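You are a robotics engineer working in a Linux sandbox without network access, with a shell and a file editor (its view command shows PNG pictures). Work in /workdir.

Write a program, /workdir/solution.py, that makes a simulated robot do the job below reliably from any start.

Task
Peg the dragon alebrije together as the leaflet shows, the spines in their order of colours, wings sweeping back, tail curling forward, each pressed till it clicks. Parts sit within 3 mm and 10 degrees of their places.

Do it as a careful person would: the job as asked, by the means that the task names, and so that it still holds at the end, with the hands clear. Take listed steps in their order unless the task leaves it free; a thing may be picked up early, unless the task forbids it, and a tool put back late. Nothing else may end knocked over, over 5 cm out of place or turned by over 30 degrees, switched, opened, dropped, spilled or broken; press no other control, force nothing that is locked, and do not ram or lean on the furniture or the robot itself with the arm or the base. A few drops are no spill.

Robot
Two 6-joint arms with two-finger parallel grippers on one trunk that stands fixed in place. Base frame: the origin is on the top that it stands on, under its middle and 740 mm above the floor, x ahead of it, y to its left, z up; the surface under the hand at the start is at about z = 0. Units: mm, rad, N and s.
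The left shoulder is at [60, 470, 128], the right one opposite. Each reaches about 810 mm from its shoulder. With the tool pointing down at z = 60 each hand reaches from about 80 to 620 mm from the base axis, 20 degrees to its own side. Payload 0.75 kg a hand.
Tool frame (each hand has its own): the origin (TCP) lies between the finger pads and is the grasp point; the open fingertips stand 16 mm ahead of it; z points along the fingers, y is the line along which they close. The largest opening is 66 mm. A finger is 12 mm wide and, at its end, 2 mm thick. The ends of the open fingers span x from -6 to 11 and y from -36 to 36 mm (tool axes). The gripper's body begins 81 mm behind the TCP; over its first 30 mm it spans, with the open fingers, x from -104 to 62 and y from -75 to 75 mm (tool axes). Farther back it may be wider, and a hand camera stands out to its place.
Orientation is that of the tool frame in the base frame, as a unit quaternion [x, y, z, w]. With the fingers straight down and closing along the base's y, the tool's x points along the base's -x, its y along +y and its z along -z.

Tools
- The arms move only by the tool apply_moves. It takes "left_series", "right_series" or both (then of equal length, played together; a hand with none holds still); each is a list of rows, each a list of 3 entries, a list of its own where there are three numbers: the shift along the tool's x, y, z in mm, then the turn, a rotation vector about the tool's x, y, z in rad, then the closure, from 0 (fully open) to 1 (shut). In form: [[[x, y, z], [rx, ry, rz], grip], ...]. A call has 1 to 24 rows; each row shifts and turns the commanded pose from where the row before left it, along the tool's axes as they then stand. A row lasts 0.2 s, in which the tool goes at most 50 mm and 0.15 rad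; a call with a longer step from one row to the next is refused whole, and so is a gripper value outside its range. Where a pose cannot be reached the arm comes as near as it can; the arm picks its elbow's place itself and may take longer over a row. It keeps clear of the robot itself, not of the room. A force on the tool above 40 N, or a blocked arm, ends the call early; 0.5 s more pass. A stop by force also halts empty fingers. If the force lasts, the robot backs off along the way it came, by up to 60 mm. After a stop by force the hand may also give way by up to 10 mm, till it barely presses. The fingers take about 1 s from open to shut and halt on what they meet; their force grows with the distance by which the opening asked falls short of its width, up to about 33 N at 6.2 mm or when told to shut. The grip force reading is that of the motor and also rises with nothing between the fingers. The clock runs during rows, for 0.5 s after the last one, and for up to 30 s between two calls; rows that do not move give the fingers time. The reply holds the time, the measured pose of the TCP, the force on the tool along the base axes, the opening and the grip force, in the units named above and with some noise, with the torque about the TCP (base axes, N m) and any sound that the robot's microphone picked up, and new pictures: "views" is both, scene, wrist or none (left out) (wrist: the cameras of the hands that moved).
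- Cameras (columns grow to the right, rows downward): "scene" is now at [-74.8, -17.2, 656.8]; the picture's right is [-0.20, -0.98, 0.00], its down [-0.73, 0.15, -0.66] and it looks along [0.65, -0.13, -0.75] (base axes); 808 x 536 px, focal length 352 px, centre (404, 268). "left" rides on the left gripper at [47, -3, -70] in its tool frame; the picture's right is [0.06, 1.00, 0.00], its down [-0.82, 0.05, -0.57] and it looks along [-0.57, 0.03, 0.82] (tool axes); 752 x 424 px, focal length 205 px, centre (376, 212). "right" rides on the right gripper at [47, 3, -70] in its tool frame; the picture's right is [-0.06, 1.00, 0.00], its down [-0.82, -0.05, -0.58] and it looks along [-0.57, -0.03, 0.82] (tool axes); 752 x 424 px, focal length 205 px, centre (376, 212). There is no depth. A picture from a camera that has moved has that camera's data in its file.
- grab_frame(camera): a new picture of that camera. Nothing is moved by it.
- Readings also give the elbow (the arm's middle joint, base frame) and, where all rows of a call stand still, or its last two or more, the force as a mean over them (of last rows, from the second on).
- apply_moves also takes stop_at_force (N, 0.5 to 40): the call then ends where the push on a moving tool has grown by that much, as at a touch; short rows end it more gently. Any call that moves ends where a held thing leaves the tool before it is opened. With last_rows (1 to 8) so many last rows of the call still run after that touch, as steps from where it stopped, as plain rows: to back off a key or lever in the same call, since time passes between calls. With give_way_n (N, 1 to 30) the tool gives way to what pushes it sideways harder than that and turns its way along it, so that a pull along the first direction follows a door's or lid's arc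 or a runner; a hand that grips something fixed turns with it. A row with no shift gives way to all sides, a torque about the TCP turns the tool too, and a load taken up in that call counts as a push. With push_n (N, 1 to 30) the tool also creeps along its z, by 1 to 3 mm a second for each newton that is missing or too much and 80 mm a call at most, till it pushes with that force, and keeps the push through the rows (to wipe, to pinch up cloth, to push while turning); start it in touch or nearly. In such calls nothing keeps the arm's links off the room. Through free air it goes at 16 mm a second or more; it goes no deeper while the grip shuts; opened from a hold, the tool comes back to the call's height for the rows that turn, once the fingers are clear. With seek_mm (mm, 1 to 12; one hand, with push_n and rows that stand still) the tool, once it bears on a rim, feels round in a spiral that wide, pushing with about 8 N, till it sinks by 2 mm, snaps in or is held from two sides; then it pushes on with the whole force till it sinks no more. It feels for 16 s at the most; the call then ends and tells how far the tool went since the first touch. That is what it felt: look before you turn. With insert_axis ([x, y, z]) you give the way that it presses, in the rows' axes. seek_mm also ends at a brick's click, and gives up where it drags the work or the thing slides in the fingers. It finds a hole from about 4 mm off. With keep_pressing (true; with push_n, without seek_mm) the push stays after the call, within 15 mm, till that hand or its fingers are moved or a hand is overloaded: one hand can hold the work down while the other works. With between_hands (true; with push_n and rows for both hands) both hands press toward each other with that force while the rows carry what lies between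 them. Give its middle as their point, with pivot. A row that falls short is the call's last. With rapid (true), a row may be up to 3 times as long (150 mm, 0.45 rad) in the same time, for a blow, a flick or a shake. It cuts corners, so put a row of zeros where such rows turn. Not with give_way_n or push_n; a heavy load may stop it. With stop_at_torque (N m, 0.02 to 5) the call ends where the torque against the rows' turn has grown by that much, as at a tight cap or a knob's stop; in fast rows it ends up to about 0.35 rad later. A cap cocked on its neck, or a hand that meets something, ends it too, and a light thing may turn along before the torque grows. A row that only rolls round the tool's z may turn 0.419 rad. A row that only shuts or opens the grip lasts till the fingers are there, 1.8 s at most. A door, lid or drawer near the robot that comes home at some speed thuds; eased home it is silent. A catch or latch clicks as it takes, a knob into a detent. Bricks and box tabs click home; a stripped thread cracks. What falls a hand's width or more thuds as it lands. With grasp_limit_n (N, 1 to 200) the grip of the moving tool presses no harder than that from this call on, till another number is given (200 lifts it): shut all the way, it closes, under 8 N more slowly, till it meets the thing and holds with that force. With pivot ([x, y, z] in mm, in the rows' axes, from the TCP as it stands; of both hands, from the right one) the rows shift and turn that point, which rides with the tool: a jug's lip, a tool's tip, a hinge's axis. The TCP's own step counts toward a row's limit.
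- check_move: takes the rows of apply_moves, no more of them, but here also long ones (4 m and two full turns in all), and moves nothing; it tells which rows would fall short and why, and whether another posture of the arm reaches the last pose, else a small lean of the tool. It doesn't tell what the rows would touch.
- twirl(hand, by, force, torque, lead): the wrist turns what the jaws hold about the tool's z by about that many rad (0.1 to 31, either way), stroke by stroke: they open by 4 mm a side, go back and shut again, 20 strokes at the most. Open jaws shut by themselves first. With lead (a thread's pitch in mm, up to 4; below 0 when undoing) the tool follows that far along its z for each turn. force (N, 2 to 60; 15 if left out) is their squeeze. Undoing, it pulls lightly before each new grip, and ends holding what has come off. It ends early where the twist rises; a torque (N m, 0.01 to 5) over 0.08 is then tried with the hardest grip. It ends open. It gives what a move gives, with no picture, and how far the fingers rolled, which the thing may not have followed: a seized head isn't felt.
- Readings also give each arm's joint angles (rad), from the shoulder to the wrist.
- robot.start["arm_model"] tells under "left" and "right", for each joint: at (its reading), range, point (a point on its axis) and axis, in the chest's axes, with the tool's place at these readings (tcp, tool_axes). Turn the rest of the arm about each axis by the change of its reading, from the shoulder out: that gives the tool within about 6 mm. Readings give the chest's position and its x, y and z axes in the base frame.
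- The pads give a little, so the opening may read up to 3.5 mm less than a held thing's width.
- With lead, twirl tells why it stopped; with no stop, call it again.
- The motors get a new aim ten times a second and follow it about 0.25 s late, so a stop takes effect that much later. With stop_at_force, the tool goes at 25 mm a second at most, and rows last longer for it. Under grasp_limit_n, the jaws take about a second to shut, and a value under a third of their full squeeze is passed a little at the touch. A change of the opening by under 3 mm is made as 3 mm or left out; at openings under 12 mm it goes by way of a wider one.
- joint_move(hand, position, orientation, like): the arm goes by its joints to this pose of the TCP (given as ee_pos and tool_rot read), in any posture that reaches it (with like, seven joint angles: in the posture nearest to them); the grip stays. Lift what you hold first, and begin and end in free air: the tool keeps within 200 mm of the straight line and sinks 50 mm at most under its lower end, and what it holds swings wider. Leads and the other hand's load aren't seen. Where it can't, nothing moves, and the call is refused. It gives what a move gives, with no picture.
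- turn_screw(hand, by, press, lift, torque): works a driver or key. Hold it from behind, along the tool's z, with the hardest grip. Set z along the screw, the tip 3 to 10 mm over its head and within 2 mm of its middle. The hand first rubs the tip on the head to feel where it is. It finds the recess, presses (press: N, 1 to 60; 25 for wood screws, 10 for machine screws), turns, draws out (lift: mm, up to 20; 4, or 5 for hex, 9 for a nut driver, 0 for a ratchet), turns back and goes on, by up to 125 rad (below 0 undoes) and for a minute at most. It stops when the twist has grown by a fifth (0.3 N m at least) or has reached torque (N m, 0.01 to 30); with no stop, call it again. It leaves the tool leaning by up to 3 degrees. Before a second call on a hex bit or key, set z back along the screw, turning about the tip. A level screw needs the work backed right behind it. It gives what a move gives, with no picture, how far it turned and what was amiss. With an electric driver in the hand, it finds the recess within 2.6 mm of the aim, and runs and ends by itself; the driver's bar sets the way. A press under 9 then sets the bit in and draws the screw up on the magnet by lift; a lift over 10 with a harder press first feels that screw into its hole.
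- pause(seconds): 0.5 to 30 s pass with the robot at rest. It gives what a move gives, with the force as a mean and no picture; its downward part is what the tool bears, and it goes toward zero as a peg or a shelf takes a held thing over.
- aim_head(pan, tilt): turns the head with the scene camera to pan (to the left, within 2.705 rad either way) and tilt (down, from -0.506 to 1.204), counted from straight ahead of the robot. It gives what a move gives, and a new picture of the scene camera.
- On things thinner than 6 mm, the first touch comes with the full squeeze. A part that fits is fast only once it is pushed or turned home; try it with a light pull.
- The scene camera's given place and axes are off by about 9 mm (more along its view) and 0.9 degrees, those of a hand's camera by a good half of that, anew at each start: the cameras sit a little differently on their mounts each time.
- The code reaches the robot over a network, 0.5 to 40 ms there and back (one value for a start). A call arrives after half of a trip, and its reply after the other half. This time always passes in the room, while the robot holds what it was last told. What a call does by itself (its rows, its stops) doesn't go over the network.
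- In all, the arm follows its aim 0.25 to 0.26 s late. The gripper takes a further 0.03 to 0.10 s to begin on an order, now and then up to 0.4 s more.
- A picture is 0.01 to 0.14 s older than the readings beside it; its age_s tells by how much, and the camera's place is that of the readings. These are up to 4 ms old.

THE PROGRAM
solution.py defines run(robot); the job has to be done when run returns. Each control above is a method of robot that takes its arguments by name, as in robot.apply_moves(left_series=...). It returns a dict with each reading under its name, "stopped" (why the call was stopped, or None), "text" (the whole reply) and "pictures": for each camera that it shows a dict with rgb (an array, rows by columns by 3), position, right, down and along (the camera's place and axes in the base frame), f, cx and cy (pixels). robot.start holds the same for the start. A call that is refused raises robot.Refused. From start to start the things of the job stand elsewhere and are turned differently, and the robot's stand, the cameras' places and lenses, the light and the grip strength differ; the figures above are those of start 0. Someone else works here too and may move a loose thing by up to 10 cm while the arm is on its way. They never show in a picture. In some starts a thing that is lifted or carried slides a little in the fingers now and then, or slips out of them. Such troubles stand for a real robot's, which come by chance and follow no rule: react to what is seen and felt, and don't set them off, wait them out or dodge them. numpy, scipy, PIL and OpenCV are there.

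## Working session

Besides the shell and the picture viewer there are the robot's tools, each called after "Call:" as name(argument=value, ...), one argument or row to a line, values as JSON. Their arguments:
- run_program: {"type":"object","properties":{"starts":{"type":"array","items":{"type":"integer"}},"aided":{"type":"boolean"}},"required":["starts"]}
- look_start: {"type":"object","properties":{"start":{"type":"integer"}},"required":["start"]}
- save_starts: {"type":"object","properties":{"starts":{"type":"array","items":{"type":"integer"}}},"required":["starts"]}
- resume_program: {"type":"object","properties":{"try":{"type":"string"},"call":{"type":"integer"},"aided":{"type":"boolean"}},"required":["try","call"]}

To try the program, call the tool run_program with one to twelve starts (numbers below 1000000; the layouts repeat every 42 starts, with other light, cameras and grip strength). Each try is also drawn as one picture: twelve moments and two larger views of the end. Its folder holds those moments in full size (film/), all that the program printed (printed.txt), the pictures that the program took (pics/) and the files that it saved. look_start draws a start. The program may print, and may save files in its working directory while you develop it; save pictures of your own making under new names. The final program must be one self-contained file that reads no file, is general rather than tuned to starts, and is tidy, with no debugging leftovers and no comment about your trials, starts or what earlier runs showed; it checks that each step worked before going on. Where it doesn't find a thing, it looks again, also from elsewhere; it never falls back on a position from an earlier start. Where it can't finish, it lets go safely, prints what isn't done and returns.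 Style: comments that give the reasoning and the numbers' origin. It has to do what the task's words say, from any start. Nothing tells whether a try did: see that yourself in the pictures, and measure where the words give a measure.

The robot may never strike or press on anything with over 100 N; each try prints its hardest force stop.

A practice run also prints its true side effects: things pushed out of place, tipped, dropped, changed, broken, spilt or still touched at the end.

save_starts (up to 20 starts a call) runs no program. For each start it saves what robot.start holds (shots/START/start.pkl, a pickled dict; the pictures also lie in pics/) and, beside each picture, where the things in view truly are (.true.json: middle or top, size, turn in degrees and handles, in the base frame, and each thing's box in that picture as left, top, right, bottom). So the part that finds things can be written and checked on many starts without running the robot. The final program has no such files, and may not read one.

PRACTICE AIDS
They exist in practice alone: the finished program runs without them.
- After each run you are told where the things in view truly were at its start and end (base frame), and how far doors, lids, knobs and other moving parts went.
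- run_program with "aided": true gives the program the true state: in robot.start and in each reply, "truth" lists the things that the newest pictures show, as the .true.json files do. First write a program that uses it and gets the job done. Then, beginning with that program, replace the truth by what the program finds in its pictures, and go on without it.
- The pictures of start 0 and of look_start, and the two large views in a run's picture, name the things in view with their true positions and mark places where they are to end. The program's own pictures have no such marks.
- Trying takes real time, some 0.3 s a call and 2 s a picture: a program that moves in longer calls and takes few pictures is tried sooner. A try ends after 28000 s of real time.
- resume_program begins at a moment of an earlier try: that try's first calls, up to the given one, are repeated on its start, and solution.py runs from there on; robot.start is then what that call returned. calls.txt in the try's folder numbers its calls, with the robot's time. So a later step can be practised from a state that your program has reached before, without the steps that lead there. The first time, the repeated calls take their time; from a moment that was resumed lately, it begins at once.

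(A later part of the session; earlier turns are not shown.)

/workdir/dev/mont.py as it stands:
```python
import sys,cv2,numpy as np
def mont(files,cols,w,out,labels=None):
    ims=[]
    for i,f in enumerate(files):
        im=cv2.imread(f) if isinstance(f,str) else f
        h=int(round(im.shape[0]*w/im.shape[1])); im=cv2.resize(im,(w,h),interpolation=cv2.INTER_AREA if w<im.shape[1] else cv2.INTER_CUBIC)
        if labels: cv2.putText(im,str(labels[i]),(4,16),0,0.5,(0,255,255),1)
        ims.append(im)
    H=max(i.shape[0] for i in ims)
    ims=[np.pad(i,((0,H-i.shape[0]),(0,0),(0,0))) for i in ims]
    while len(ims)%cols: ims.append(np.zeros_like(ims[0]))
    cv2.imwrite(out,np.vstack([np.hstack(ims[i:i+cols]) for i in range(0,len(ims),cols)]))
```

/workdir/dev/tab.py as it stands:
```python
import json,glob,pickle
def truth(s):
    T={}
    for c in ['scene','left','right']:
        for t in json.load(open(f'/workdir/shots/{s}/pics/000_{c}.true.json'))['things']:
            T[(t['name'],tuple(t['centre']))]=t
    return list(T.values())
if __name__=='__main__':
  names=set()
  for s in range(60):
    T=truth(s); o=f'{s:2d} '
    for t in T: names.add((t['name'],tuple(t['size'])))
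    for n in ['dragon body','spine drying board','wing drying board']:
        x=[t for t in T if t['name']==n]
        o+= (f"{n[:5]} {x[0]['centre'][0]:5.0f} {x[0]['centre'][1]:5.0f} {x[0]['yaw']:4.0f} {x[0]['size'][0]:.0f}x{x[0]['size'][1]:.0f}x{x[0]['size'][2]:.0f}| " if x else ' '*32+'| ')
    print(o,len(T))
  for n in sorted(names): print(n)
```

View /workdir/tmp/a.png

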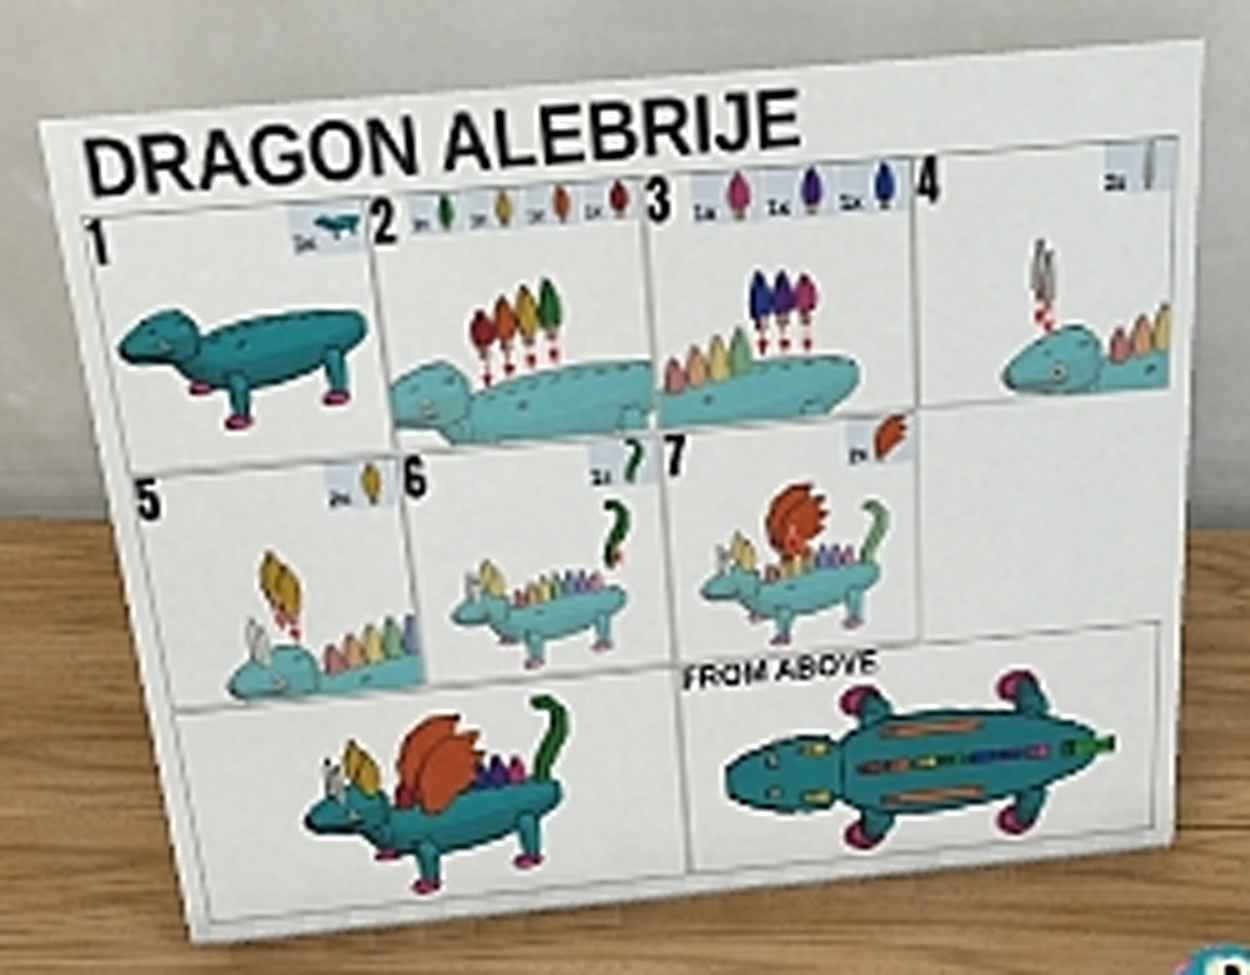

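```bash
cd /workdir
cat > dev/x_base.py <<'E'
import numpy as np, pickle, cv2, json
from scipy.spatial.transform import Rotation as Rot
np.set_printoptions(precision=2,suppress=True,linewidth=200)
def Rz(a): return Rot.from_rotvec([0,0,a]).as_matrix()
def Ry(a): return Rot.from_rotvec([0,a,0]).as_matrix()
def Rx(a): return Rot.from_rotvec([a,0,0]).as_matrix()
DOWN=np.diag([-1.,1,-1])
def down(yaw,pitch=0,roll=0): return Rz(yaw)@DOWN@Ry(pitch)@Rx(roll)
class X:
    def __init__(s,robot):
        s.r=robot; s.last=robot.start; s.log=[]; s.n=0
        s.cmd={h:s.pose(h) for h in('left','right')}; s.g={'left':0.,'right':0.}
    def pose(s,h): return np.array(s.last[h+'_ee_pos'],float),Rot.from_quat(s.last[h+'_tool_rot']).as_matrix()
    def rec(s,rep,tag):
        s.last={**s.last,**rep}; d={k:v for k,v in rep.items() if k!='pictures'}; d['tag']=tag; d['cmd']={h:(p.copy(),R.copy()) for h,(p,R) in s.cmd.items()}
        d['pictures']=rep.get('pictures',{}); s.log.append(d); return rep
    def save(s): pickle.dump(s.log,open('log.pkl','wb'))
    def show(s,h,tag=''):
        p,R=s.pose(h); c,C=s.cmd[h]
        print(f"{tag:14s} t={s.last['time']:.1f} {h[0]} pos",p,'err',p-c,'rerr',np.degrees(Rot.from_matrix(R@C.T).as_rotvec()),'F',s.last[h+'_force'],'w',s.last[h+'_grip_width'],s.last[h+'_finger_force'],s.last.get('stopped'))
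    def go(s,h,p=None,R=None,g=None,step=35,rstep=0.14,hold=0,views='none',tag='',**kw):
        p0,R0=s.cmd[h]; p=p0 if p is None else np.array(p,float); R=R0 if R is None else R
        if g is not None: s.g[h]=g
        rv=Rot.from_matrix(R0.T@R).as_rotvec()
        n=max(1,int(np.ceil(max(np.linalg.norm(p-p0)/step,np.linalg.norm(rv)/rstep))))
        rows=[];Rc=R0
        for i in range(n):
            rows.append([(Rc.T@(p-p0)/n).tolist(),(rv/n).tolist(),s.g[h]]); Rc=Rc@Rot.from_rotvec(rv/n).as_matrix()
        rows+=[[[0,0,0],[0,0,0],s.g[h]]]*hold
        s.cmd[h]=(p,R)
        while rows:
            a,rows=rows[:24],rows[24:]
            rep=s.r.apply_moves(**{h+'_series':a},views='none' if rows else views,**kw)
        s.rec(rep,tag); s.show(h,tag); return rep
    def pic(s,c,tag=''):
        return s.rec(s.r.grab_frame(camera=c),tag)
E
cat > dev/x1.py <<'E'
def run(robot):
    x=X(robot)
    T={t['name']:t for t in robot.start['truth']}
    print(robot.start['truth'][0]); print(dir(robot))
    d=np.array(T['dragon body']['centre']); ya=np.radians(T['dragon body']['yaw'])
    try:
        for i in range(3): r=x.go('left',hold=2,tag='zero')
        print(r['text'])
        x.go('right',[250,-330,300],down(0),tag='park')
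        x.go('left',[250,200,250],down(0),tag='a',hold=2)
        for i in range(2): x.go('left',hold=2,tag='zero')
        for i in range(4): x.go('left',x.cmd['left'][0]+[1,0,0],tag='+1x')
        for i in range(6): x.go('left',x.cmd['left'][0]+[-1,0,0],tag='-1x')
        for i in range(4): x.go('left',x.cmd['left'][0]+[0,0,-1],tag='-1z')
        for i in range(6): x.go('left',x.cmd['left'][0]+[0,0,1],tag='+1z')
        for g in (0,0.4,0.8,1.0,0): x.go('left',g=g,hold=5,views='wrist',tag=f'g{g}')
        r=x.pic('scene'); print(r['text'])
        ax=np.array([np.cos(ya),np.sin(ya),0])
        for k,(s,z) in enumerate([(0,260),(-90,200),(0,190),(90,190)]):
            x.go('left',[d[0]+s*ax[0]+20,d[1]+s*ax[1]+10,z],down(0,-0.25),hold=2,views='wrist',tag=f'dr{k}')
        x.go('left',[250,200,250],down(0))
        b=np.array(T['purple spine']['centre'])
        x.go('left',[b[0],b[1],130],down(0),hold=2,views='wrist',tag='sb')
        x.go('left',[b[0]-60,b[1],110],down(0),hold=2,views='wrist',tag='sb')
        b=np.array(T['green tail']['centre'])
        x.go('right',[b[0]-40,b[1]+60,200],down(0),hold=2,views='wrist',tag='wb')
        x.go('right',[b[0]-110,b[1]+60,150],down(0,-0.4),hold=2,views='wrist',tag='wb')
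    finally: x.save()
E
cat dev/x_base.py dev/x1.py > solution.py; python3 -c "
import sys; sys.path.insert(0,'dev')
from tab import *
for t in truth(21): print(t['name'],t['centre'],t['yaw'])
for t in truth(6): print(t['name'],t['centre'],t['yaw'])"
```

```text
dragon body [228.0, 88.0, 62.0] -131.0
red spine [322.0, 462.0, 28.0] -90.0
orange spine [262.0, 438.0, 31.0] -90.0
yellow spine [322.0, 362.0, 34.0] -90.0
green spine [261.0, 338.0, 35.0] -90.0
blue spine [263.0, 488.0, 34.0] -90.0
purple spine [322.0, 412.0, 31.0] -90.0
pink spine [262.0, 388.0, 28.0] -90.0
white horn [369.0, -312.0, 34.0] -69.0
yellow ear [333.0, -219.0, 39.0] -69.0
orange wing [382.0, -234.0, 56.0] -69.0
white horn [387.0, -359.0, 34.0] -69.0
yellow ear [351.0, -265.0, 39.0] -69.0
orange wing [419.0, -220.0, 56.0] -69.0
green tail [445.0, -328.0, 63.0] -69.0
spine drying board [292.0, 413.0, 9.0] -90.0
dragon body [296.0, 48.0, 62.0] 103.0
red spine [341.0, 402.0, 28.0] -87.0
orange spine [283.0, 374.0, 31.0] -87.0
yellow spine [347.0, 302.0, 34.0] -87.0
green spine [288.0, 274.0, 35.0] -87.0
blue spine [280.0, 424.0, 34.0] -87.0
purple spine [344.0, 352.0, 31.0] -87.0
pink spine [285.0, 324.0, 28.0] -87.0
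white horn [147.0, -324.0, 34.0] -55.0
yellow ear [91.0, -242.0, 39.0] -55.0
orange wing [142.0, -246.0, 56.0] -55.0
white horn [176.0, -365.0, 34.0] -55.0
yellow ear [119.0, -283.0, 39.0] -55.0
orange wing [175.0, -223.0, 56.0] -55.0
green tail [225.0, -322.0, 63.0] -55.0
spine drying board [314.0, 351.0, 9.0] -87.0
```

Call:
run_program(
  starts=[6],
  aided=true,
)

```text
start 6: the program ran to its end; ended at 50 s after 42 calls; force stops 0; side effects: none; picture: runs/005_start6/film.png
truly, at the start (base frame, mm): dragon body middle [296.0, 48.0, 62.0], turned 103.0 degrees; red spine middle [341.0, 402.0, 28.0], turned -87.0 degrees; orange spine middle [283.0, 374.0, 31.0], turned -87.0 degrees; yellow spine middle [347.0, 302.0, 34.0], turned -87.0 degrees; green spine middle [288.0, 274.0, 35.0], turned -87.0 degrees; blue spine middle [280.0, 424.0, 34.0], turned -87.0 degrees; purple spine middle [344.0, 352.0, 31.0], turned -87.0 degrees; pink spine middle [285.0, 324.0, 28.0], turned -87.0 degrees; white horn middle [147.0, -324.0, 34.0], turned -55.0 degrees; yellow ear middle [91.0, -242.0, 39.0], turned -55.0 degrees; orange wing middle [142.0, -246.0, 56.0], turned -55.0 degrees; white horn middle [176.0, -365.0, 34.0], turned -55.0 degrees; yellow ear middle [119.0, -283.0, 39.0], turned -55.0 degrees; orange wing middle [175.0, -223.0, 56.0], turned -55.0 degrees; green tail middle [225.0, -322.0, 63.0], turned -55.0 degrees; spine drying board middle [314.0, 351.0, 9.0], turned -87.0 degrees
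truly, at the end (base frame, mm): dragon body middle [296.0, 48.0, 62.0], turned 103.0 degrees; red spine middle [341.0, 402.0, 28.0], turned -87.0 degrees; orange spine middle [283.0, 374.0, 31.0], turned -87.0 degrees; yellow spine middle [347.0, 302.0, 34.0], turned -87.0 degrees; green spine middle [288.0, 274.0, 35.0], turned -87.0 degrees; blue spine middle [280.0, 424.0, 34.0], turned -87.0 degrees; purple spine middle [344.0, 352.0, 31.0], turned -87.0 degrees; pink spine middle [285.0, 324.0, 28.0], turned -87.0 degrees; white horn middle [147.0, -324.0, 34.0], turned -55.0 degrees; yellow ear middle [91.0, -242.0, 39.0], turned -55.0 degrees; orange wing middle [142.0, -246.0, 56.0], turned -55.0 degrees; white horn middle [176.0, -365.0, 34.0], turned -55.0 degrees; yellow ear middle [119.0, -283.0, 39.0], turned -55.0 degrees; orange wing middle [175.0, -223.0, 56.0], turned -55.0 degrees; green tail middle [225.0, -322.0, 63.0], turned -55.0 degrees; spine drying board middle [314.0, 351.0, 9.0], turned -87.0 degrees
[0.57 0.23 0.11] F [2.6, -3.5, -0.1] w 66.0 0.1 None
+1z            t=21.3 l pos [249.1 199.1 244.5] err [ 1.1 -0.9 -3.5] rerr [0.57 0.23 0.11] F [2.4, -4.6, -0.9] w 66.0 0.0 None
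+1z            t=22.0 l pos [248.7 199.5 244.7] err [ 0.7 -0.5 -4.3] rerr [0.69 0.34 0.11] F [1.2, -1.7, -2.7] w 66.0 0.1 None
+1z            t=22.8 l pos [248.6 199.5 244.9] err [ 0.6 -0.5 -5.1] rerr [0.69 0.34 0.11] F [2.0, -2.3, -3.0] w 66.0 0.1 None
+1z            t=23.5 l pos [248.2 200.  245.1] err [ 0.2  0.  -5.9] rerr [0.8  0.34 0.11] F [0.1, 0.6, -5.7] w 66.0 0.1 None
+1z            t=24.3 l pos [248.3 200.4 246.3] err [ 0.3  0.4 -5.7] rerr [0.8  0.34 0.11] F [-0.6, 0.7, -5.0] w 66.0 0.0 None
g0             t=26.0 l pos [248.4 200.3 246.8] err [ 0.4  0.3 -5.2] rerr [0.8  0.34 0.11] F [0.5, 0.3, -5.1] w 66.0 0.0 None
g0.4           t=28.2 l pos [248.4 200.1 247.5] err [ 0.4  0.1 -4.5] rerr [0.69 0.34 0.11] F [1.7, -0.7, -3.2] w 40.0 0.1 None
g0.8           t=30.3 l pos [248.  199.8 248. ] err [ 0.  -0.2 -4. ] rerr [0.57 0.34 0.11] F [-0.3, -0.3, -3.8] w 12.8 0.0 None
g1.0           t=32.3 l pos [248.3 200.  248.2] err [ 0.3  0.  -3.8] rerr [0.46 0.34 0.11] F [1.0, -3.2, 1.1] w 0.0 25.9 None
g0             t=34.9 l pos [248.1 199.8 248.6] err [ 0.1 -0.2 -3.4] rerr [0.34 0.46 0.11] F [1.4, -1.3, -2.0] w 65.6 0.1 None
taken
dr0            t=36.9 l pos [315.3  59.7 259.8] err [-0.7  1.7 -0.2] rerr [ 0.16  0.19 -0.33] F [-6.4, 13.2, -8.4] w 65.6 0.1 None
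dr1            t=38.2 l pos [335.1 -22.1 204.4] err [-1.15  7.59  4.4 ] rerr [ 0.13  0.19 -0.1 ] F [-2.1, 5.3, -0.7] w 65.6 0.1 None
dr2            t=40.0 l pos [314.2  63.6 185.3] err [-1.8  5.6 -4.7] rerr [ 1.29  0.54 -0.18] F [7.0, -13.2, 3.1] w 65.6 0.0 None
dr3            t=41.6 l pos [294.2 152.4 188.8] err [-1.55  6.71 -1.2 ] rerr [ 0.81  0.43 -0.01] F [5.2, -10.1, 2.6] w 65.6 0.1 None
               t=42.7 l pos [248.5 206.  247.3] err [-1.5  6.  -2.7] rerr [0.92 0.11 0.  ] F [-0.1, -1.7, -4.0] w 65.6 0.1 None
sb             t=45.1 l pos [342.1 358.1 137.7] err [-1.9  6.1  7.7] rerr [-0.46 -0.34  0.  ] F [0.2, -1.2, 4.2] w 65.6 0.0 None
sb             t=46.4 l pos [282.6 357.8 114.3] err [-1.4  5.8  4.3] rerr [-0.23  0.34  0.  ] F [7.0, -3.3, 1.4] w 65.6 0.0 None
wb             t=48.2 r pos [ 184.8 -263.7  206. ] err [-0.2 -1.7  6. ] rerr [ 0.69 -0.34 -0.11] F [0.3, -0.1, 4.9] w 66.0 0.0 None
wb             t=49.7 r pos [ 115.  -262.   153.2] err [0.  0.  3.2] rerr [ 0.85 -0.51 -0.18] F [0.2, 0.9, 3.4] w 66.0 0.0 None
```

```bash
cd /workdir/runs/005_start6; ls . pics | head -80 | tr '\n' ' '; head -48 printed.txt | cut -c1-330; head -5 calls.txt | cut -c1-200
```

```text
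.: calls.txt film film.png log.pkl pics printed.txt solution.py  pics: 000_left.json 000_left.png 000_right.json 000_right.png 000_scene.json 000_scene.png 032_left.json 032_left.png 033_left.json 033_left.png 035_left.json 035_left.png 036_left.json 036_left.png 037_left.json 037_left.png 039_scene.json 039_scene.png 040_left.json 040_left.png 041_left.json 041_left.png 042_left.json 042_left.png 044_left.json 044_left.png 046_left.json 046_left.png 048_left.json 048_left.png 049_right.json 049_right.png 050_right.json 050_right.png {'name': 'dragon body', 'centre': [296.0, 48.0, 62.0], 'size': [321.0, 141.0, 124.0], 'yaw': 103.0, 'tilt': 0, 'foot_top_z': [0.0, 124.0]}
['Refused', '__class__', '__delattr__', '__dict__', '__dir__', '__doc__', '__eq__', '__firstlineno__', '__format__', '__ge__', '__getattr__', '__getattribute__', '__getstate__', '__gt__', '__hash__', '__init__', '__init_subclass__', '__le__', '__lt__', '__module__', '__ne__', '__new__', '__reduce__', '__reduce_ex__', '__repr__',
zero           t=1.2 l pos [281.  214.6 288.7] err [-0.2  0.   0. ] rerr [0. 0. 0.] F [0.3, -1.9, 1.2] w 66.0 0.0 None
zero           t=2.3 l pos [281.  214.6 288.7] err [-0.2  0.   0. ] rerr [-0.11  0.    0.  ] F [0.8, -0.5, 2.4] w 66.0 0.1 None
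zero           t=3.5 l pos [281.1 214.6 288.6] err [-0.1  0.  -0.1] rerr [-0.11  0.    0.  ] F [1.0, -1.5, 2.3] w 66.0 0.1 None
time: 3.5
left_ee_pos: [281.1, 214.6, 288.6]
left_tool_rot: [0.001, 1.0, 0.004, -0.004]
left_force: [1.0, -1.5, 2.3]
left_mean force: [0.94, -1.37, 1.92]
left_ft_torque: [0.2, 0.08, 0.01]
left_grip_width: 66.0
left_finger_force: 0.1
left_joint angles: [0.857, -0.044, 0.0, 1.421, 0.002, 1.778, 0.853]
left_elbow: [90.1, 435.0, 430.0]
right_ee_pos: [341.5, -88.6, 264.2]
right_tool_rot: [-0.002, 1.0, -0.007, -0.006]
right_force: [5.7, 7.3, 6.3]
right_mean force: [5.85, 7.98, 5.91]
right_ft_torque: [-0.12, 0.13, -0.01]
right_grip_width: 66.0
right_finger_force: 0.0
right_joint angles: [0.934, 0.492, 0.0, 0.74, 0.002, 1.927, 0.93]
right_elbow: [176.0, -313.9, 364.1]
left joints allow a turn about the tool's z of: [3.84, -2.094]
chest position: [-0.2, -0.2, 127.9]
chest axes: [[1.0, 0.0, 0.0], [0.0, 1.0, 0.0], [0.0, 0.0, 1.0]]
head pan, tilt: [0.094, 1.063]
park           t=5.6 r pos [ 251.8 -330.   301.2] err [1.8 0.  1.2] rerr [ 0.34 -0.23 -0.23] F [6.0, 5.3, 5.8] w 66.0 0.1 None
a              t=7.0 l pos [252.8 198.9 247.2] err [ 2.8 -1.1 -2.8] rerr [0.57 0.34 0.  ] F [5.4, -7.6, 5.2] w 66.0 0.1 None
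zero           t=8.1 l pos [252.7 199.  247.1] err [ 2.7 -1.  -2.9] rerr [0.57 0.34 0.  ] F [5.8, -7.5, 3.3] w 66.0 0.0 None
zero           t=9.3 l pos [252.7 199.  247.1] err [ 2.7 -1.  -2.9] rerr [0.57 0.34 0.  ] F [5.1, -6.9, 4.1] w 66.0 0.1 None
+1x            t=10.0 l pos [252.6 199.1 247.1] err [ 1.6 -0.9 -2.9] rerr [0.57 0.34 0.  ] F [2.6, -4.5, 1.4] w 66.0 0.0 None
+1x            t=10.8 l pos [252.7 199.1 247.1] err [ 0.7 -0.9 -2.9] rerr [0.57 0.34 0.  ] F [1.9, -3.1, 1.0] w 66.0 0.0 None
+1x            t=11.5 l pos [253.7 199.5 247.2] err [ 0.7 -0.5 -2.8] rerr [0.57 0.23 0.  ] F [1.7, -2.0, -0.9] w 66.0 0.0 None
+1x            t=12.3 l pos [254.2 199.9 247.3] err [ 0.2 -0.1 -2.7] rerr [0.57 0.23 0.  ] F [-1.3, 0.9, -2.9] w 66.0 0.0 None
-1x            t=13.0 l pos [254.2 199.9 247.4] err [ 1.2 -0.1 -2.6] rerr [0.46 0.23 0.  ] F [1.6, -0.7, 0.2] w 66.0 0.1 None
-1x            t=13.8 l pos [254.2 199.8 247.5] err [ 2.2 -0.2 -2.5] rerr [0.46 0.23 0.11] F [3.7, -4.2, 2.4] w 66.0 0.1 None
-1x            t=14.5 l pos [253.3 199.3 247.5] err [ 2.3 -0.7 -2.5] rerr [0.46 0.23 0.11] F [3.9, -6.8, 3.2] w 66.0 0.2 None
-1x            t=15.3 l pos [251.8 199.1 247.3] err [ 1.8 -0.9 -2.7] rerr [0.57 0.23 0.11] F [6.0, -8.0, 4.1] w 66.0 0.0 None
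-1x            t=16.0 l pos [251.1 199.2 247.1] err [ 2.1 -0.8 -2.9] rerr [0.57 0.23 0.11] F [6.5, -7.7, 5.1] w 66.0 0.0 None
-1x            t=16.8 l pos [249.5 199.2 247.2] err [ 1.5 -0.8 -2.8] rerr [0.57 0.23 0.11] F [6.1, -7.9, 4.1] w 66.0 0.1 None
-1z            t=17.5 l pos [249.4 199.3 247.2] err [ 1.4 -0.7 -1.8] rerr [0.57 0.23 0.11] F [4.9, -7.0, 4.4] w 66.0 0.0 None
-1z            t=18.3 l pos [249.4 199.  246.1] err [ 1.4 -1.  -1.9] rerr [0.57 0.23 0.11] F [4.8, -6.6, 4.7] w 66.0 0.1 None
-1z            t=19.0 l pos [249.5 198.6 246. ] err [ 1.5 -1.4 -1. ] rerr [0.46 0.23 0.11] F [4.8, -6.2, 5.0] w 66.0 0.0 None
-1z            t=19.8 l pos [249.3 199.1 244.4] err [ 1.3 -0.9 -1.6] rerr [0.57 0.23 0.11] F [5.0, -7.0, 4.3] w 66.0 0.0 None
+1z            t=20.5 l pos [249.2 199.1 244.4] err [ 1.2 -0.9 -2.6] rerr [0.57 0.23 0.11] F [2.6, -3.5, -0.1] w 66.0 0.1 None
+1z            t=21.3 l pos [249.1 199.1 244.5] err [ 1.1 -0.9 -3.5] rerr [0.57 0.23 0.11] F [2.4, -4.6, -0.9] w 66.0 0.0 None
1 1.2 s apply_moves
2 2.3 s apply_moves
3 3.5 s apply_moves
4 5.6 s apply_moves
5 7.0 s apply_moves
```

```bash
cd /workdir/dev; python3 -c "
from mont import *
P='../runs/005_start6/pics/'
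mont([P+f for f in ['040_left.png','041_left.png','042_left.png','044_left.png']],2,940,'../tmp/m.png')
mont([P+f for f in ['046_left.png','048_left.png','049_right.png','050_right.png','035_left.png','036_left.png']],2,940,'../tmp/m2.png')"
```

```text
(no output)
```

View /workdir/tmp/m.png

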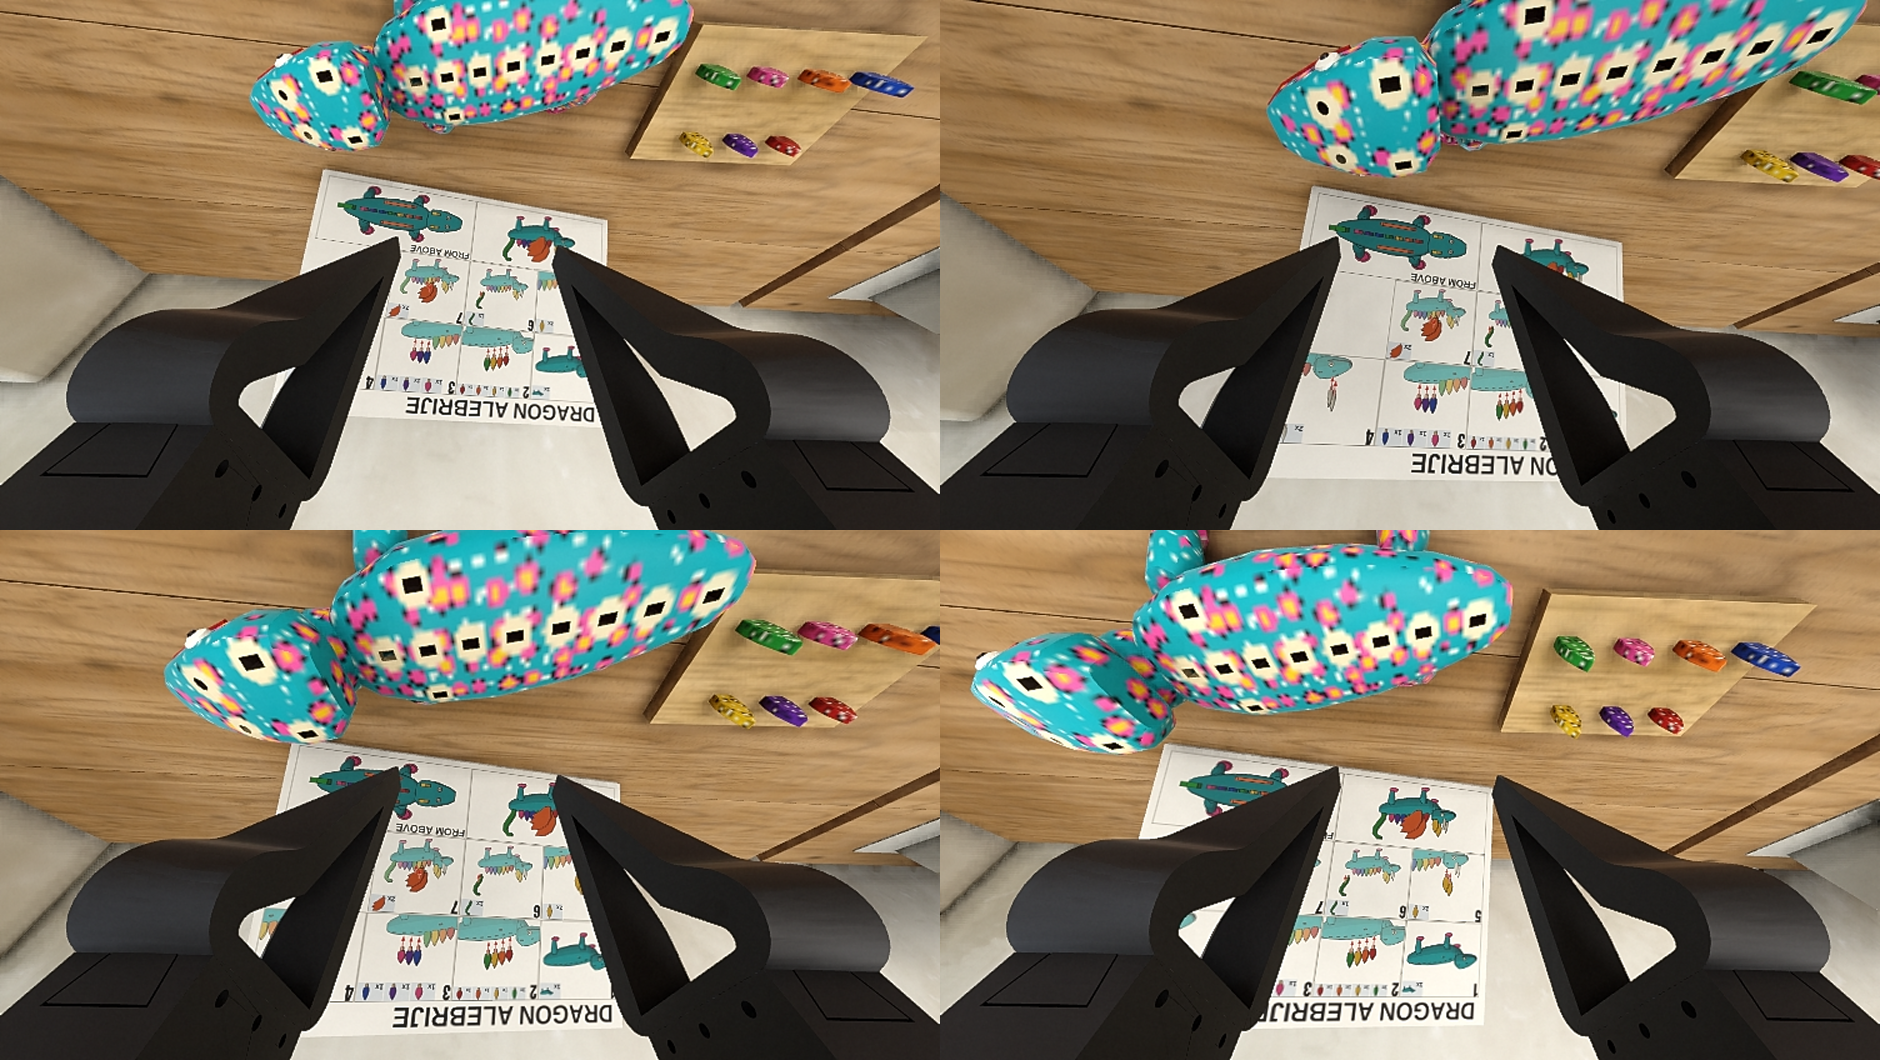

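View /workdir/tmp/m2.png

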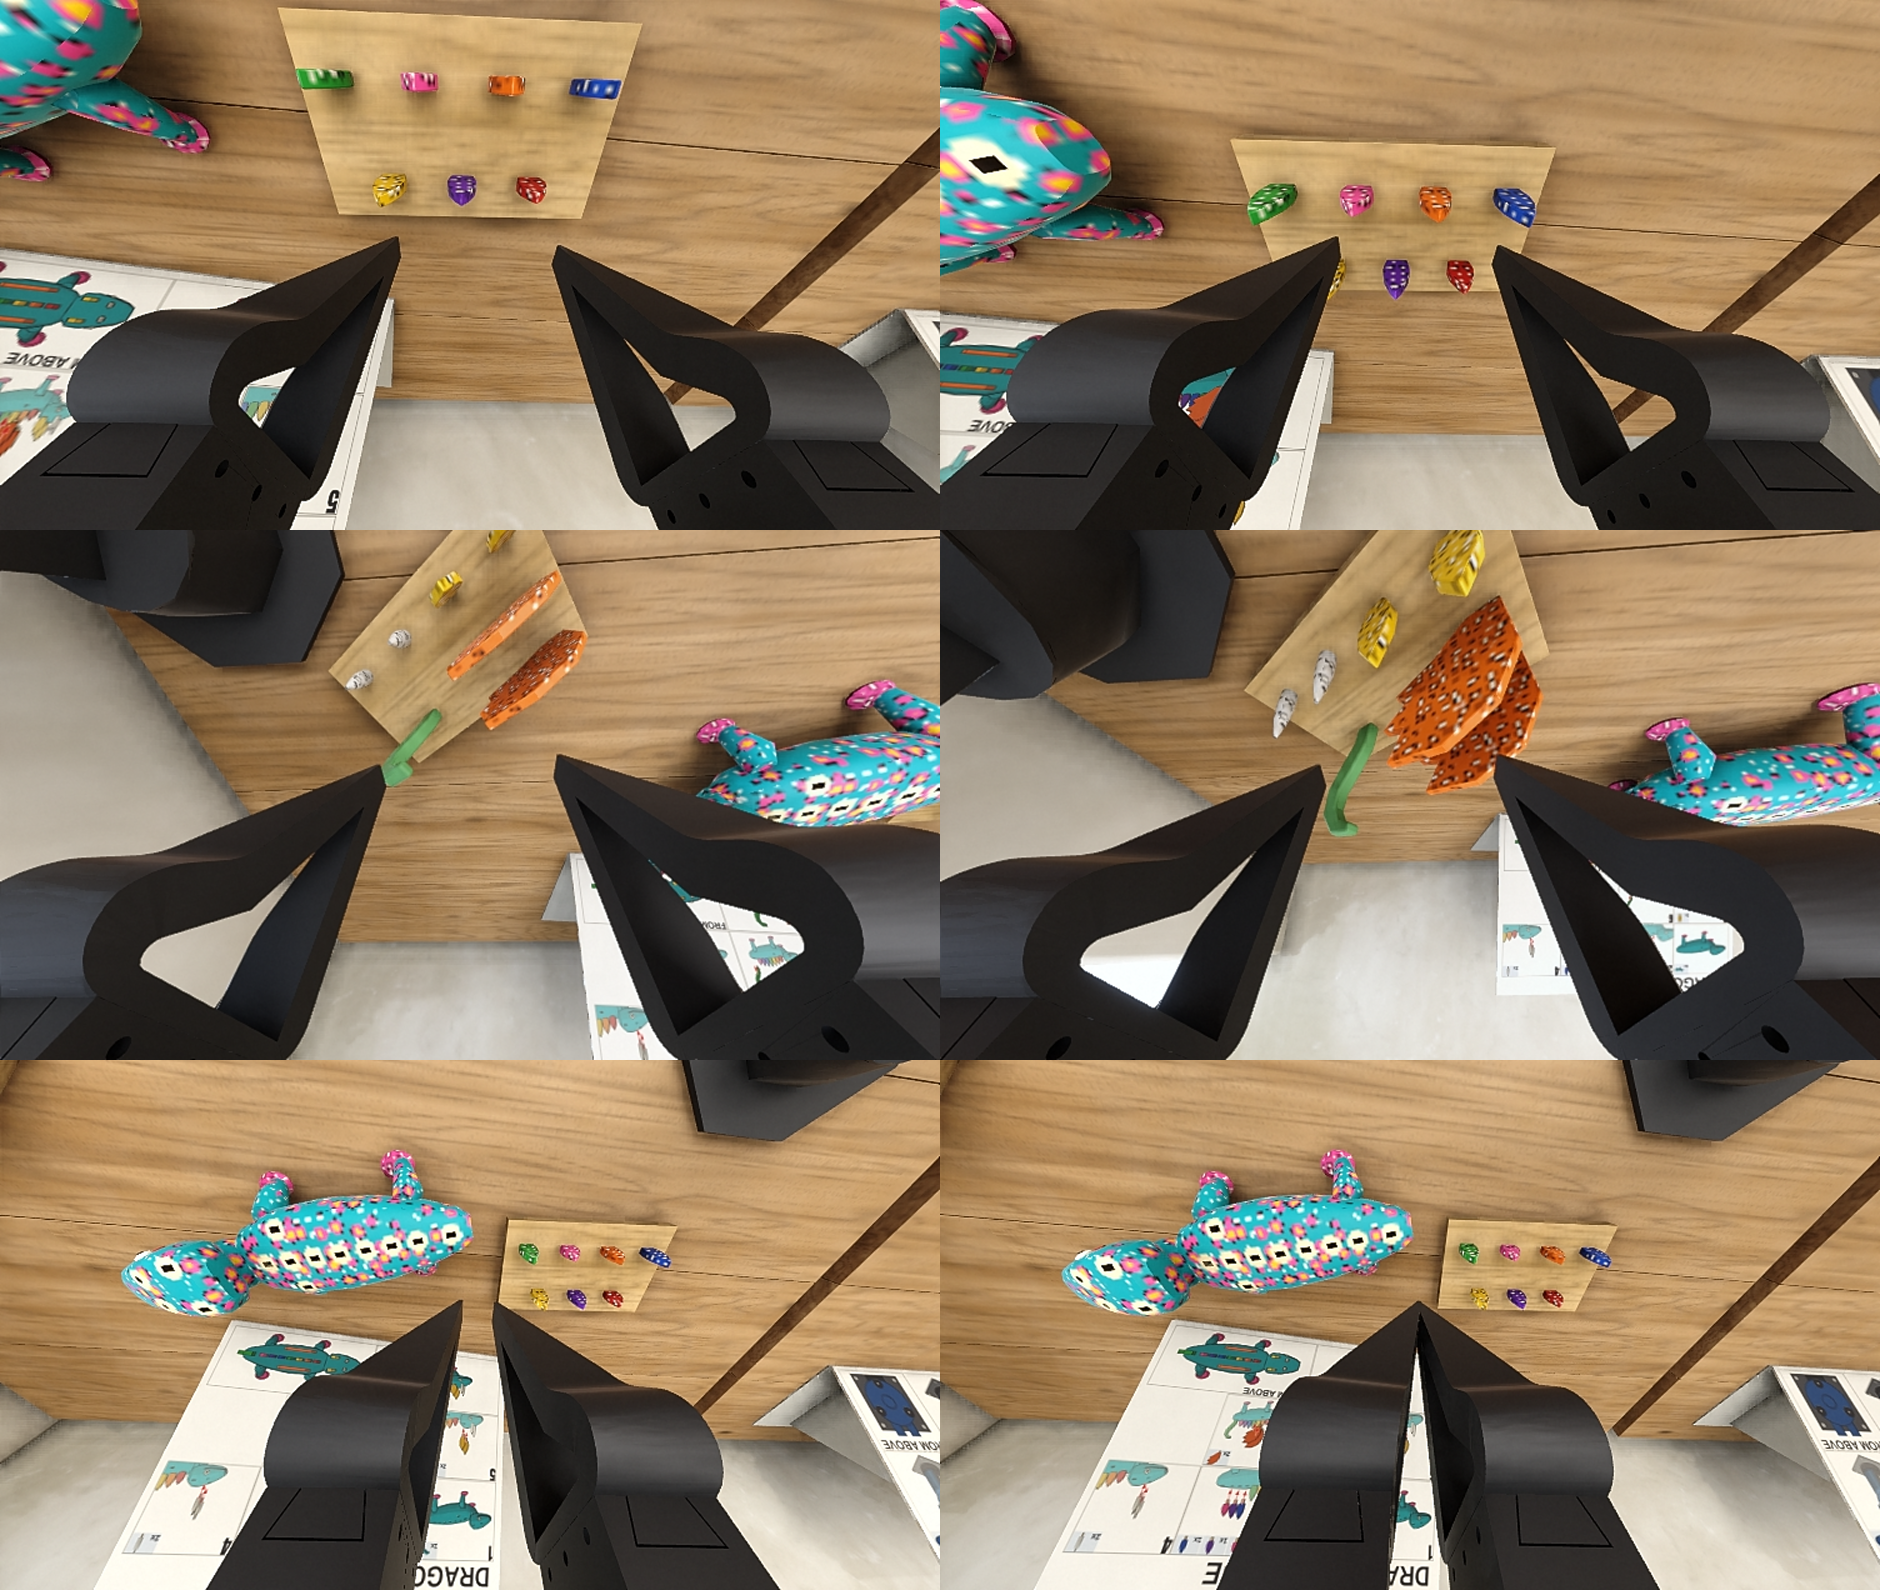

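```bash
cd /workdir; cat >> dev/x_base.py <<'E'
SH={'left':np.array([60,470,128.]),'right':np.array([60,-470,128.])}
def wrap(a): return (a+np.pi)%(2*np.pi)-np.pi
def ik(h,p,R):
    w=p-199.7*R[:,2]-SH[h]; az=np.arctan2(w[1],w[0]); r=np.hypot(w[0],w[1]); d=np.hypot(r,w[2]); L1=np.hypot(60,300);L2=300
    c=(d*d-L1*L1-L2*L2)/(2*L1*L2)
    if abs(c)>1: return None
    e=np.arccos(c); a1=np.arctan2(r,w[2])-np.arctan2(L2*np.sin(e),L1+L2*np.cos(e)); o=np.arctan2(60,300)
    q2=a1-o;q4=e+o
    M=(Rz(az)@Ry(q2+q4)).T@R
    q6=np.arccos(np.clip(M[2,2],-1,1)); q5=np.arctan2(M[1,2],M[0,2]); q7=np.arctan2(M[2,1],-M[2,0])
    return np.array([az,q2,q4,q5,q6,q7])
def okq(q): return q is not None and -1.7<q[1]<1.15 and 0.4<q[2]<3.0 and abs(q[3])<1.6 and 0.25<q[4]<2.15 and abs(q[5])<2.9
def fk(h,q):
    az,q2,q4,q5,q6,q7=q
    A=Rz(az)@Ry(q2); B=A@Ry(q4); R=B@Rz(q5)@Ry(q6)@Rz(q7)
    return SH[h]+A@[60,0,300]+B@[0,0,300]+199.7*R[:,2],R
def goj(s,h,p,R,hold=2,views='none',tag=''):
    q0=ik(h,*s.cmd[h]);q1=ik(h,np.array(p,float),R); p0,R0=s.cmd[h]
    n=int(max(np.abs(q1-q0).sum()/0.12,np.linalg.norm(p-p0)/35))+1
    rows=[];pc,Rc=p0,R0
    for i in range(1,n+1):
        Rn=fk(h,q0+(q1-q0)*i/n)[1]; pn=p0+(p-p0)*i/n
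        rows.append([(Rc.T@(pn-pc)).tolist(),Rot.from_matrix(Rc.T@Rn).as_rotvec().tolist(),s.g[h]]); pc,Rc=pn,Rn
    rows+=[[[0,0,0],[0,0,0],s.g[h]]]*hold
    s.cmd[h]=(pc,Rc)
    while rows:
        a,rows=rows[:24],rows[24:]
        rep=s.r.apply_moves(**{h+'_series':a},views='none' if rows else views)
    s.rec(rep,tag); s.show(h,tag); return rep
X.goj=goj
def look(tgt,yaw,pitch,dist,off=0.3):
    """tool pose whose camera sees tgt at dist, off rad above the picture's middle"""
    R=down(yaw,pitch); a=0.61-off; ray=np.array([-np.sin(a),0,np.cos(a)])
    return np.array(tgt,float)-R@(np.array([47,0,-70.])+dist*ray),R
E
cat > dev/x2.py <<'E'
def plan(T):
    d=np.array(T['dragon body']['centre']); ya=np.radians(T['dragon body']['yaw']); ax=np.array([np.cos(ya),np.sin(ya),0])
    out={'left':[],'right':[]}
    for h,ss in (('left',(100,30,-30)),('right',(-120,-50,0))):
        for s in ss:
            t=d+s*ax; t[2]=100
            for yaw in np.radians([-167,-122,-77,-32,13,58,103,148]):
                for pitch,dist in ((0,165),(-0.6,190)):
                    p,R=look(t,yaw,pitch,dist)
                    w=p-200*R[:,2]; 
                    if okq(ik(h,p,R)) and w[0]<400 and (s==ss[0] or (pitch==0)==(s==ss[1])): out[h].append((p,R,f'd{s}'))
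    for h,n in(('left','purple spine'),('right','green tail')):
        b=[t for t in T['all'] if t['name']==n][0]; a=np.radians(b['yaw']); c=np.array(b['centre'],float)-Rz(a)@([0,30,0] if h=='left' else [67,30,0]); c[2]=30 if h=='left' else 50
        for yaw in a+np.radians([0,90,180,270]):
            for pitch,dist in ((0,190),(-0.8,200)):
                p,R=look(c,yaw,pitch,dist+(0 if h=='left' else 35)); w=p-200*R[:,2]
                if okq(ik(h,p,R)) and w[0]<440 and (h=='right' or pitch==0 or w[1]>250): out[h].append((p,R,'b'))
    return out
def run(robot):
    x=X(robot)
    T={t['name']:t for t in robot.start['truth']}; T['all']=robot.start['truth']
    P=plan(T)
    try:
        x.go('right',[250,-380,280],down(0),tag='park')
        for h in('left','right'):
            for p,R,tag in P[h]:
                if tag=='b': x.goj(h,np.array([*x.cmd[h][0][:2],230.]),x.cmd[h][1],hold=0); x.goj(h,np.array([p[0],p[1],230.]),R,hold=0)
                x.goj(h,p,R,views='wrist',tag=tag)
            x.goj(h,np.array([*x.cmd[h][0][:2],230.]),x.cmd[h][1],hold=0)
            x.goj(h,np.array([250,380 if h=='left' else -380,280.]),down(0))
        x.pic('scene')
    finally: x.save()
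E
cat dev/x_base.py dev/x2.py > solution.py; python3 -c "
import sys; sys.path.insert(0,'dev')
from tab import *
from solution import *
T={t['name']:t for t in truth(6)};T['all']=truth(6)
P=plan(T)
for h in P:
  print(h,len(P[h]))
  for p,R,t in P[h]: print(t,p.round(),end=' ')
print(ik('left',np.array([286.9, 30.5, 264.7]),Rot.from_quat([0.003, 1.0, 0.007, -0.003]).as_matrix()))
"
```

```text
left 30
d100 [277. 146. 187.] d100 [275. 148. 187.] d100 [311. 206. 185.] d100 [273. 149. 187.] d100 [257. 215. 185.] d100 [271. 147. 187.] d100 [213. 183. 185.] d100 [270. 145. 187.] d100 [204. 129. 185.] d100 [272. 143. 187.] d100 [236.  85. 185.] d100 [274. 142. 187.] d100 [276. 144. 187.] d30 [293.  78. 187.] d30 [291.  80. 187.] d30 [289.  80. 187.] d30 [286.  79. 187.] d30 [286.  76. 187.] d30 [287.  74. 187.] d30 [290.  74. 187.] d30 [292.  75. 187.] d-30 [287.  89. 185.] d-30 [242.  57. 185.] d-30 [233.   3. 185.] b [313. 361. 141.] b [309. 446. 104.] b [303. 350. 141.] b [218. 345. 104.] b [315. 339. 141.] b [325. 351. 141.] right 28
d-120 [326. -68. 187.] d-120 [322. -66. 187.] d-120 [320. -67. 187.] d-120 [262. -31. 185.] d-120 [320. -70. 187.] d-120 [253. -85. 185.] d-120 [321. -72. 187.] d-120 [ 285. -130.  185.] d-120 [324. -72. 187.] d-120 [ 339. -139.  185.] d-120 [326. -71. 187.] d-50 [310.   0. 187.] d-50 [306.   3. 187.] d-50 [304.   1. 187.] d-50 [304.  -1. 187.] d-50 [305.  -4. 187.] d-50 [308.  -4. 187.] d-50 [310.  -2. 187.] d0 [226.  32. 185.] d0 [258. -13. 185.] d0 [312. -22. 185.] b [ 150. -267.  194.] b [  89. -180.  139.] b [ 144. -297.  194.] b [  58. -357.  139.] b [ 174. -302.  194.] b [ 235. -389.  139.] b [ 180. -272.  194.] [-1.09  0.65  0.46  0.    2.05 -1.09]
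```

```bash
cd /workdir; sed -i "s/if okq(ik(h,p,R)) and w\[0\]<440 and/if okq(ik(h,p,R)) and np.hypot(*(p-SH[h])[:2])>195 and w[0]<440 and/" dev/x2.py; cat dev/x_base.py dev/x2.py > solution.py
```

```text
(no output)
```

Call:
run_program(
  starts=[6],
  aided=true,
)

```text
start 6: the program ran to its end; ended at 392 s after 114 calls; force stops 0; side effects: none; picture: runs/006_start6/film.png
truly, at the start (base frame, mm): dragon body middle [296.0, 48.0, 62.0], turned 103.0 degrees; red spine middle [341.0, 402.0, 28.0], turned -87.0 degrees; orange spine middle [283.0, 374.0, 31.0], turned -87.0 degrees; yellow spine middle [347.0, 302.0, 34.0], turned -87.0 degrees; green spine middle [288.0, 274.0, 35.0], turned -87.0 degrees; blue spine middle [280.0, 424.0, 34.0], turned -87.0 degrees; purple spine middle [344.0, 352.0, 31.0], turned -87.0 degrees; pink spine middle [285.0, 324.0, 28.0], turned -87.0 degrees; white horn middle [147.0, -324.0, 34.0], turned -55.0 degrees; yellow ear middle [91.0, -242.0, 39.0], turned -55.0 degrees; orange wing middle [142.0, -246.0, 56.0], turned -55.0 degrees; white horn middle [176.0, -365.0, 34.0], turned -55.0 degrees; yellow ear middle [119.0, -283.0, 39.0], turned -55.0 degrees; orange wing middle [175.0, -223.0, 56.0], turned -55.0 degrees; green tail middle [225.0, -322.0, 63.0], turned -55.0 degrees; spine drying board middle [314.0, 351.0, 9.0], turned -87.0 degrees
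truly, at the end (base frame, mm): dragon body middle [296.0, 48.0, 62.0], turned 103.0 degrees; red spine middle [341.0, 402.0, 28.0], turned -87.0 degrees; orange spine middle [283.0, 374.0, 31.0], turned -87.0 degrees; yellow spine middle [347.0, 302.0, 34.0], turned -87.0 degrees; green spine middle [288.0, 274.0, 35.0], turned -87.0 degrees; blue spine middle [280.0, 424.0, 34.0], turned -87.0 degrees; purple spine middle [344.0, 352.0, 31.0], turned -87.0 degrees; pink spine middle [285.0, 324.0, 28.0], turned -87.0 degrees; white horn middle [147.0, -324.0, 34.0], turned -55.0 degrees; yellow ear middle [91.0, -242.0, 39.0], turned -55.0 degrees; orange wing middle [142.0, -246.0, 56.0], turned -55.0 degrees; white horn middle [176.0, -365.0, 34.0], turned -55.0 degrees; yellow ear middle [119.0, -283.0, 39.0], turned -55.0 degrees; orange wing middle [175.0, -223.0, 56.0], turned -55.0 degrees; green tail middle [225.0, -322.0, 63.0], turned -55.0 degrees; spine drying board middle [314.0, 351.0, 9.0], turned -87.0 degrees
err [-0.95  0.46 -0.09] F [-0.9, -0.8, -4.1] w 66.0 0.0 None
d-50           t=312.7 r pos [308.1  -3.3 187.6] err [-1.98 -0.81  0.46] rerr [-0.25 -0.05 -0.27] F [-7.7, -14.1, -6.6] w 66.0 0.0 None
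d0             t=322.8 r pos [226.6  32.3 176.6] err [ 0.45  0.43 -8.78] rerr [-1.37 -0.2   0.03] F [2.2, 15.9, 1.8] w 66.0 0.1 None
d0             t=329.6 r pos [257.3 -12.4 179.8] err [-0.71  0.4  -5.58] rerr [-0.93  0.06  0.14] F [3.6, 11.0, 1.0] w 66.0 0.0 None
d0             t=336.3 r pos [310.7 -24.6 187.3] err [-1.43 -2.75  1.92] rerr [ 0.12 -0.43 -0.04] F [-6.9, -6.9, -2.7] w 66.0 0.1 None
               t=337.6 r pos [311.  -23.6 222.9] err [-1.13 -1.75 -7.1 ] rerr [-0.41  0.31 -0.14] F [-3.6, -3.4, -5.5] w 66.0 0.1 None
               t=348.4 r pos [ 151.1 -266.1  230.6] err [1.52 0.5  0.6 ] rerr [ 0.76 -0.27  0.23] F [3.3, 6.4, 2.4] w 66.0 0.0 None
b              t=350.0 r pos [ 149.6 -267.8  196. ] err [ 0.02 -1.2   1.72] rerr [ 0.66 -0.22  0.23] F [1.8, 3.9, 4.0] w 66.0 0.0 None
               t=351.1 r pos [ 149.6 -269.3  226.1] err [ 0.02 -2.7  -3.9 ] rerr [-0.1   0.05  0.08] F [0.8, 0.8, -5.8] w 66.0 0.1 None
               t=357.4 r pos [  89.2 -182.9  230.1] err [ 0.35 -3.04  0.1 ] rerr [ 0.3  -0.17  0.33] F [1.2, -10.0, -3.1] w 66.0 0.1 None
b              t=359.6 r pos [  89.5 -180.1  143.9] err [ 0.65 -0.24  4.46] rerr [ 0.76 -0.53  0.46] F [-0.2, 1.3, 3.9] w 66.0 0.0 None
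               t=361.4 r pos [  87.9 -180.8  223.7] err [-0.95 -0.94 -6.3 ] rerr [-0.85 -0.78 -0.02] F [1.3, 1.0, -5.2] w 66.0 0.1 None
               t=374.2 r pos [ 174.4 -303.1  231.1] err [-0.01 -1.05  1.1 ] rerr [ 0.35 -0.31 -0.13] F [2.9, 5.8, 4.1] w 66.0 0.0 None
b              t=375.8 r pos [ 174.3 -303.4  196.6] err [-0.11 -1.35  2.32] rerr [ 0.61 -0.57 -0.03] F [2.3, 1.8, 4.3] w 66.0 0.1 None
               t=376.9 r pos [ 173.6 -305.2  226.2] err [-0.81 -3.15 -3.8 ] rerr [ 0.15 -0.21 -0.13] F [0.3, -0.5, -6.0] w 66.0 0.0 None
               t=380.5 r pos [ 179.3 -276.8  229.3] err [-0.42 -4.89 -0.7 ] rerr [ 0.07 -0.22 -0.7 ] F [-2.5, -5.3, -4.6] w 66.0 0.0 None
b              t=382.0 r pos [ 179.5 -274.7  198.7] err [-0.22 -2.79  4.42] rerr [ 1.01 -0.52 -0.09] F [-0.1, 0.4, 3.5] w 66.0 0.1 None
               t=383.2 r pos [ 179.4 -276.7  226.6] err [-0.32 -4.79 -3.4 ] rerr [ 0.14 -0.07 -0.2 ] F [-0.6, -1.0, -5.3] w 66.0 0.0 None
               t=391.7 r pos [ 247.6 -383.8  277. ] err [-2.4 -3.8 -3. ] rerr [ 0.57 -0.    0.46] F [-4.1, -1.5, -5.3] w 66.0 0.0 None
```

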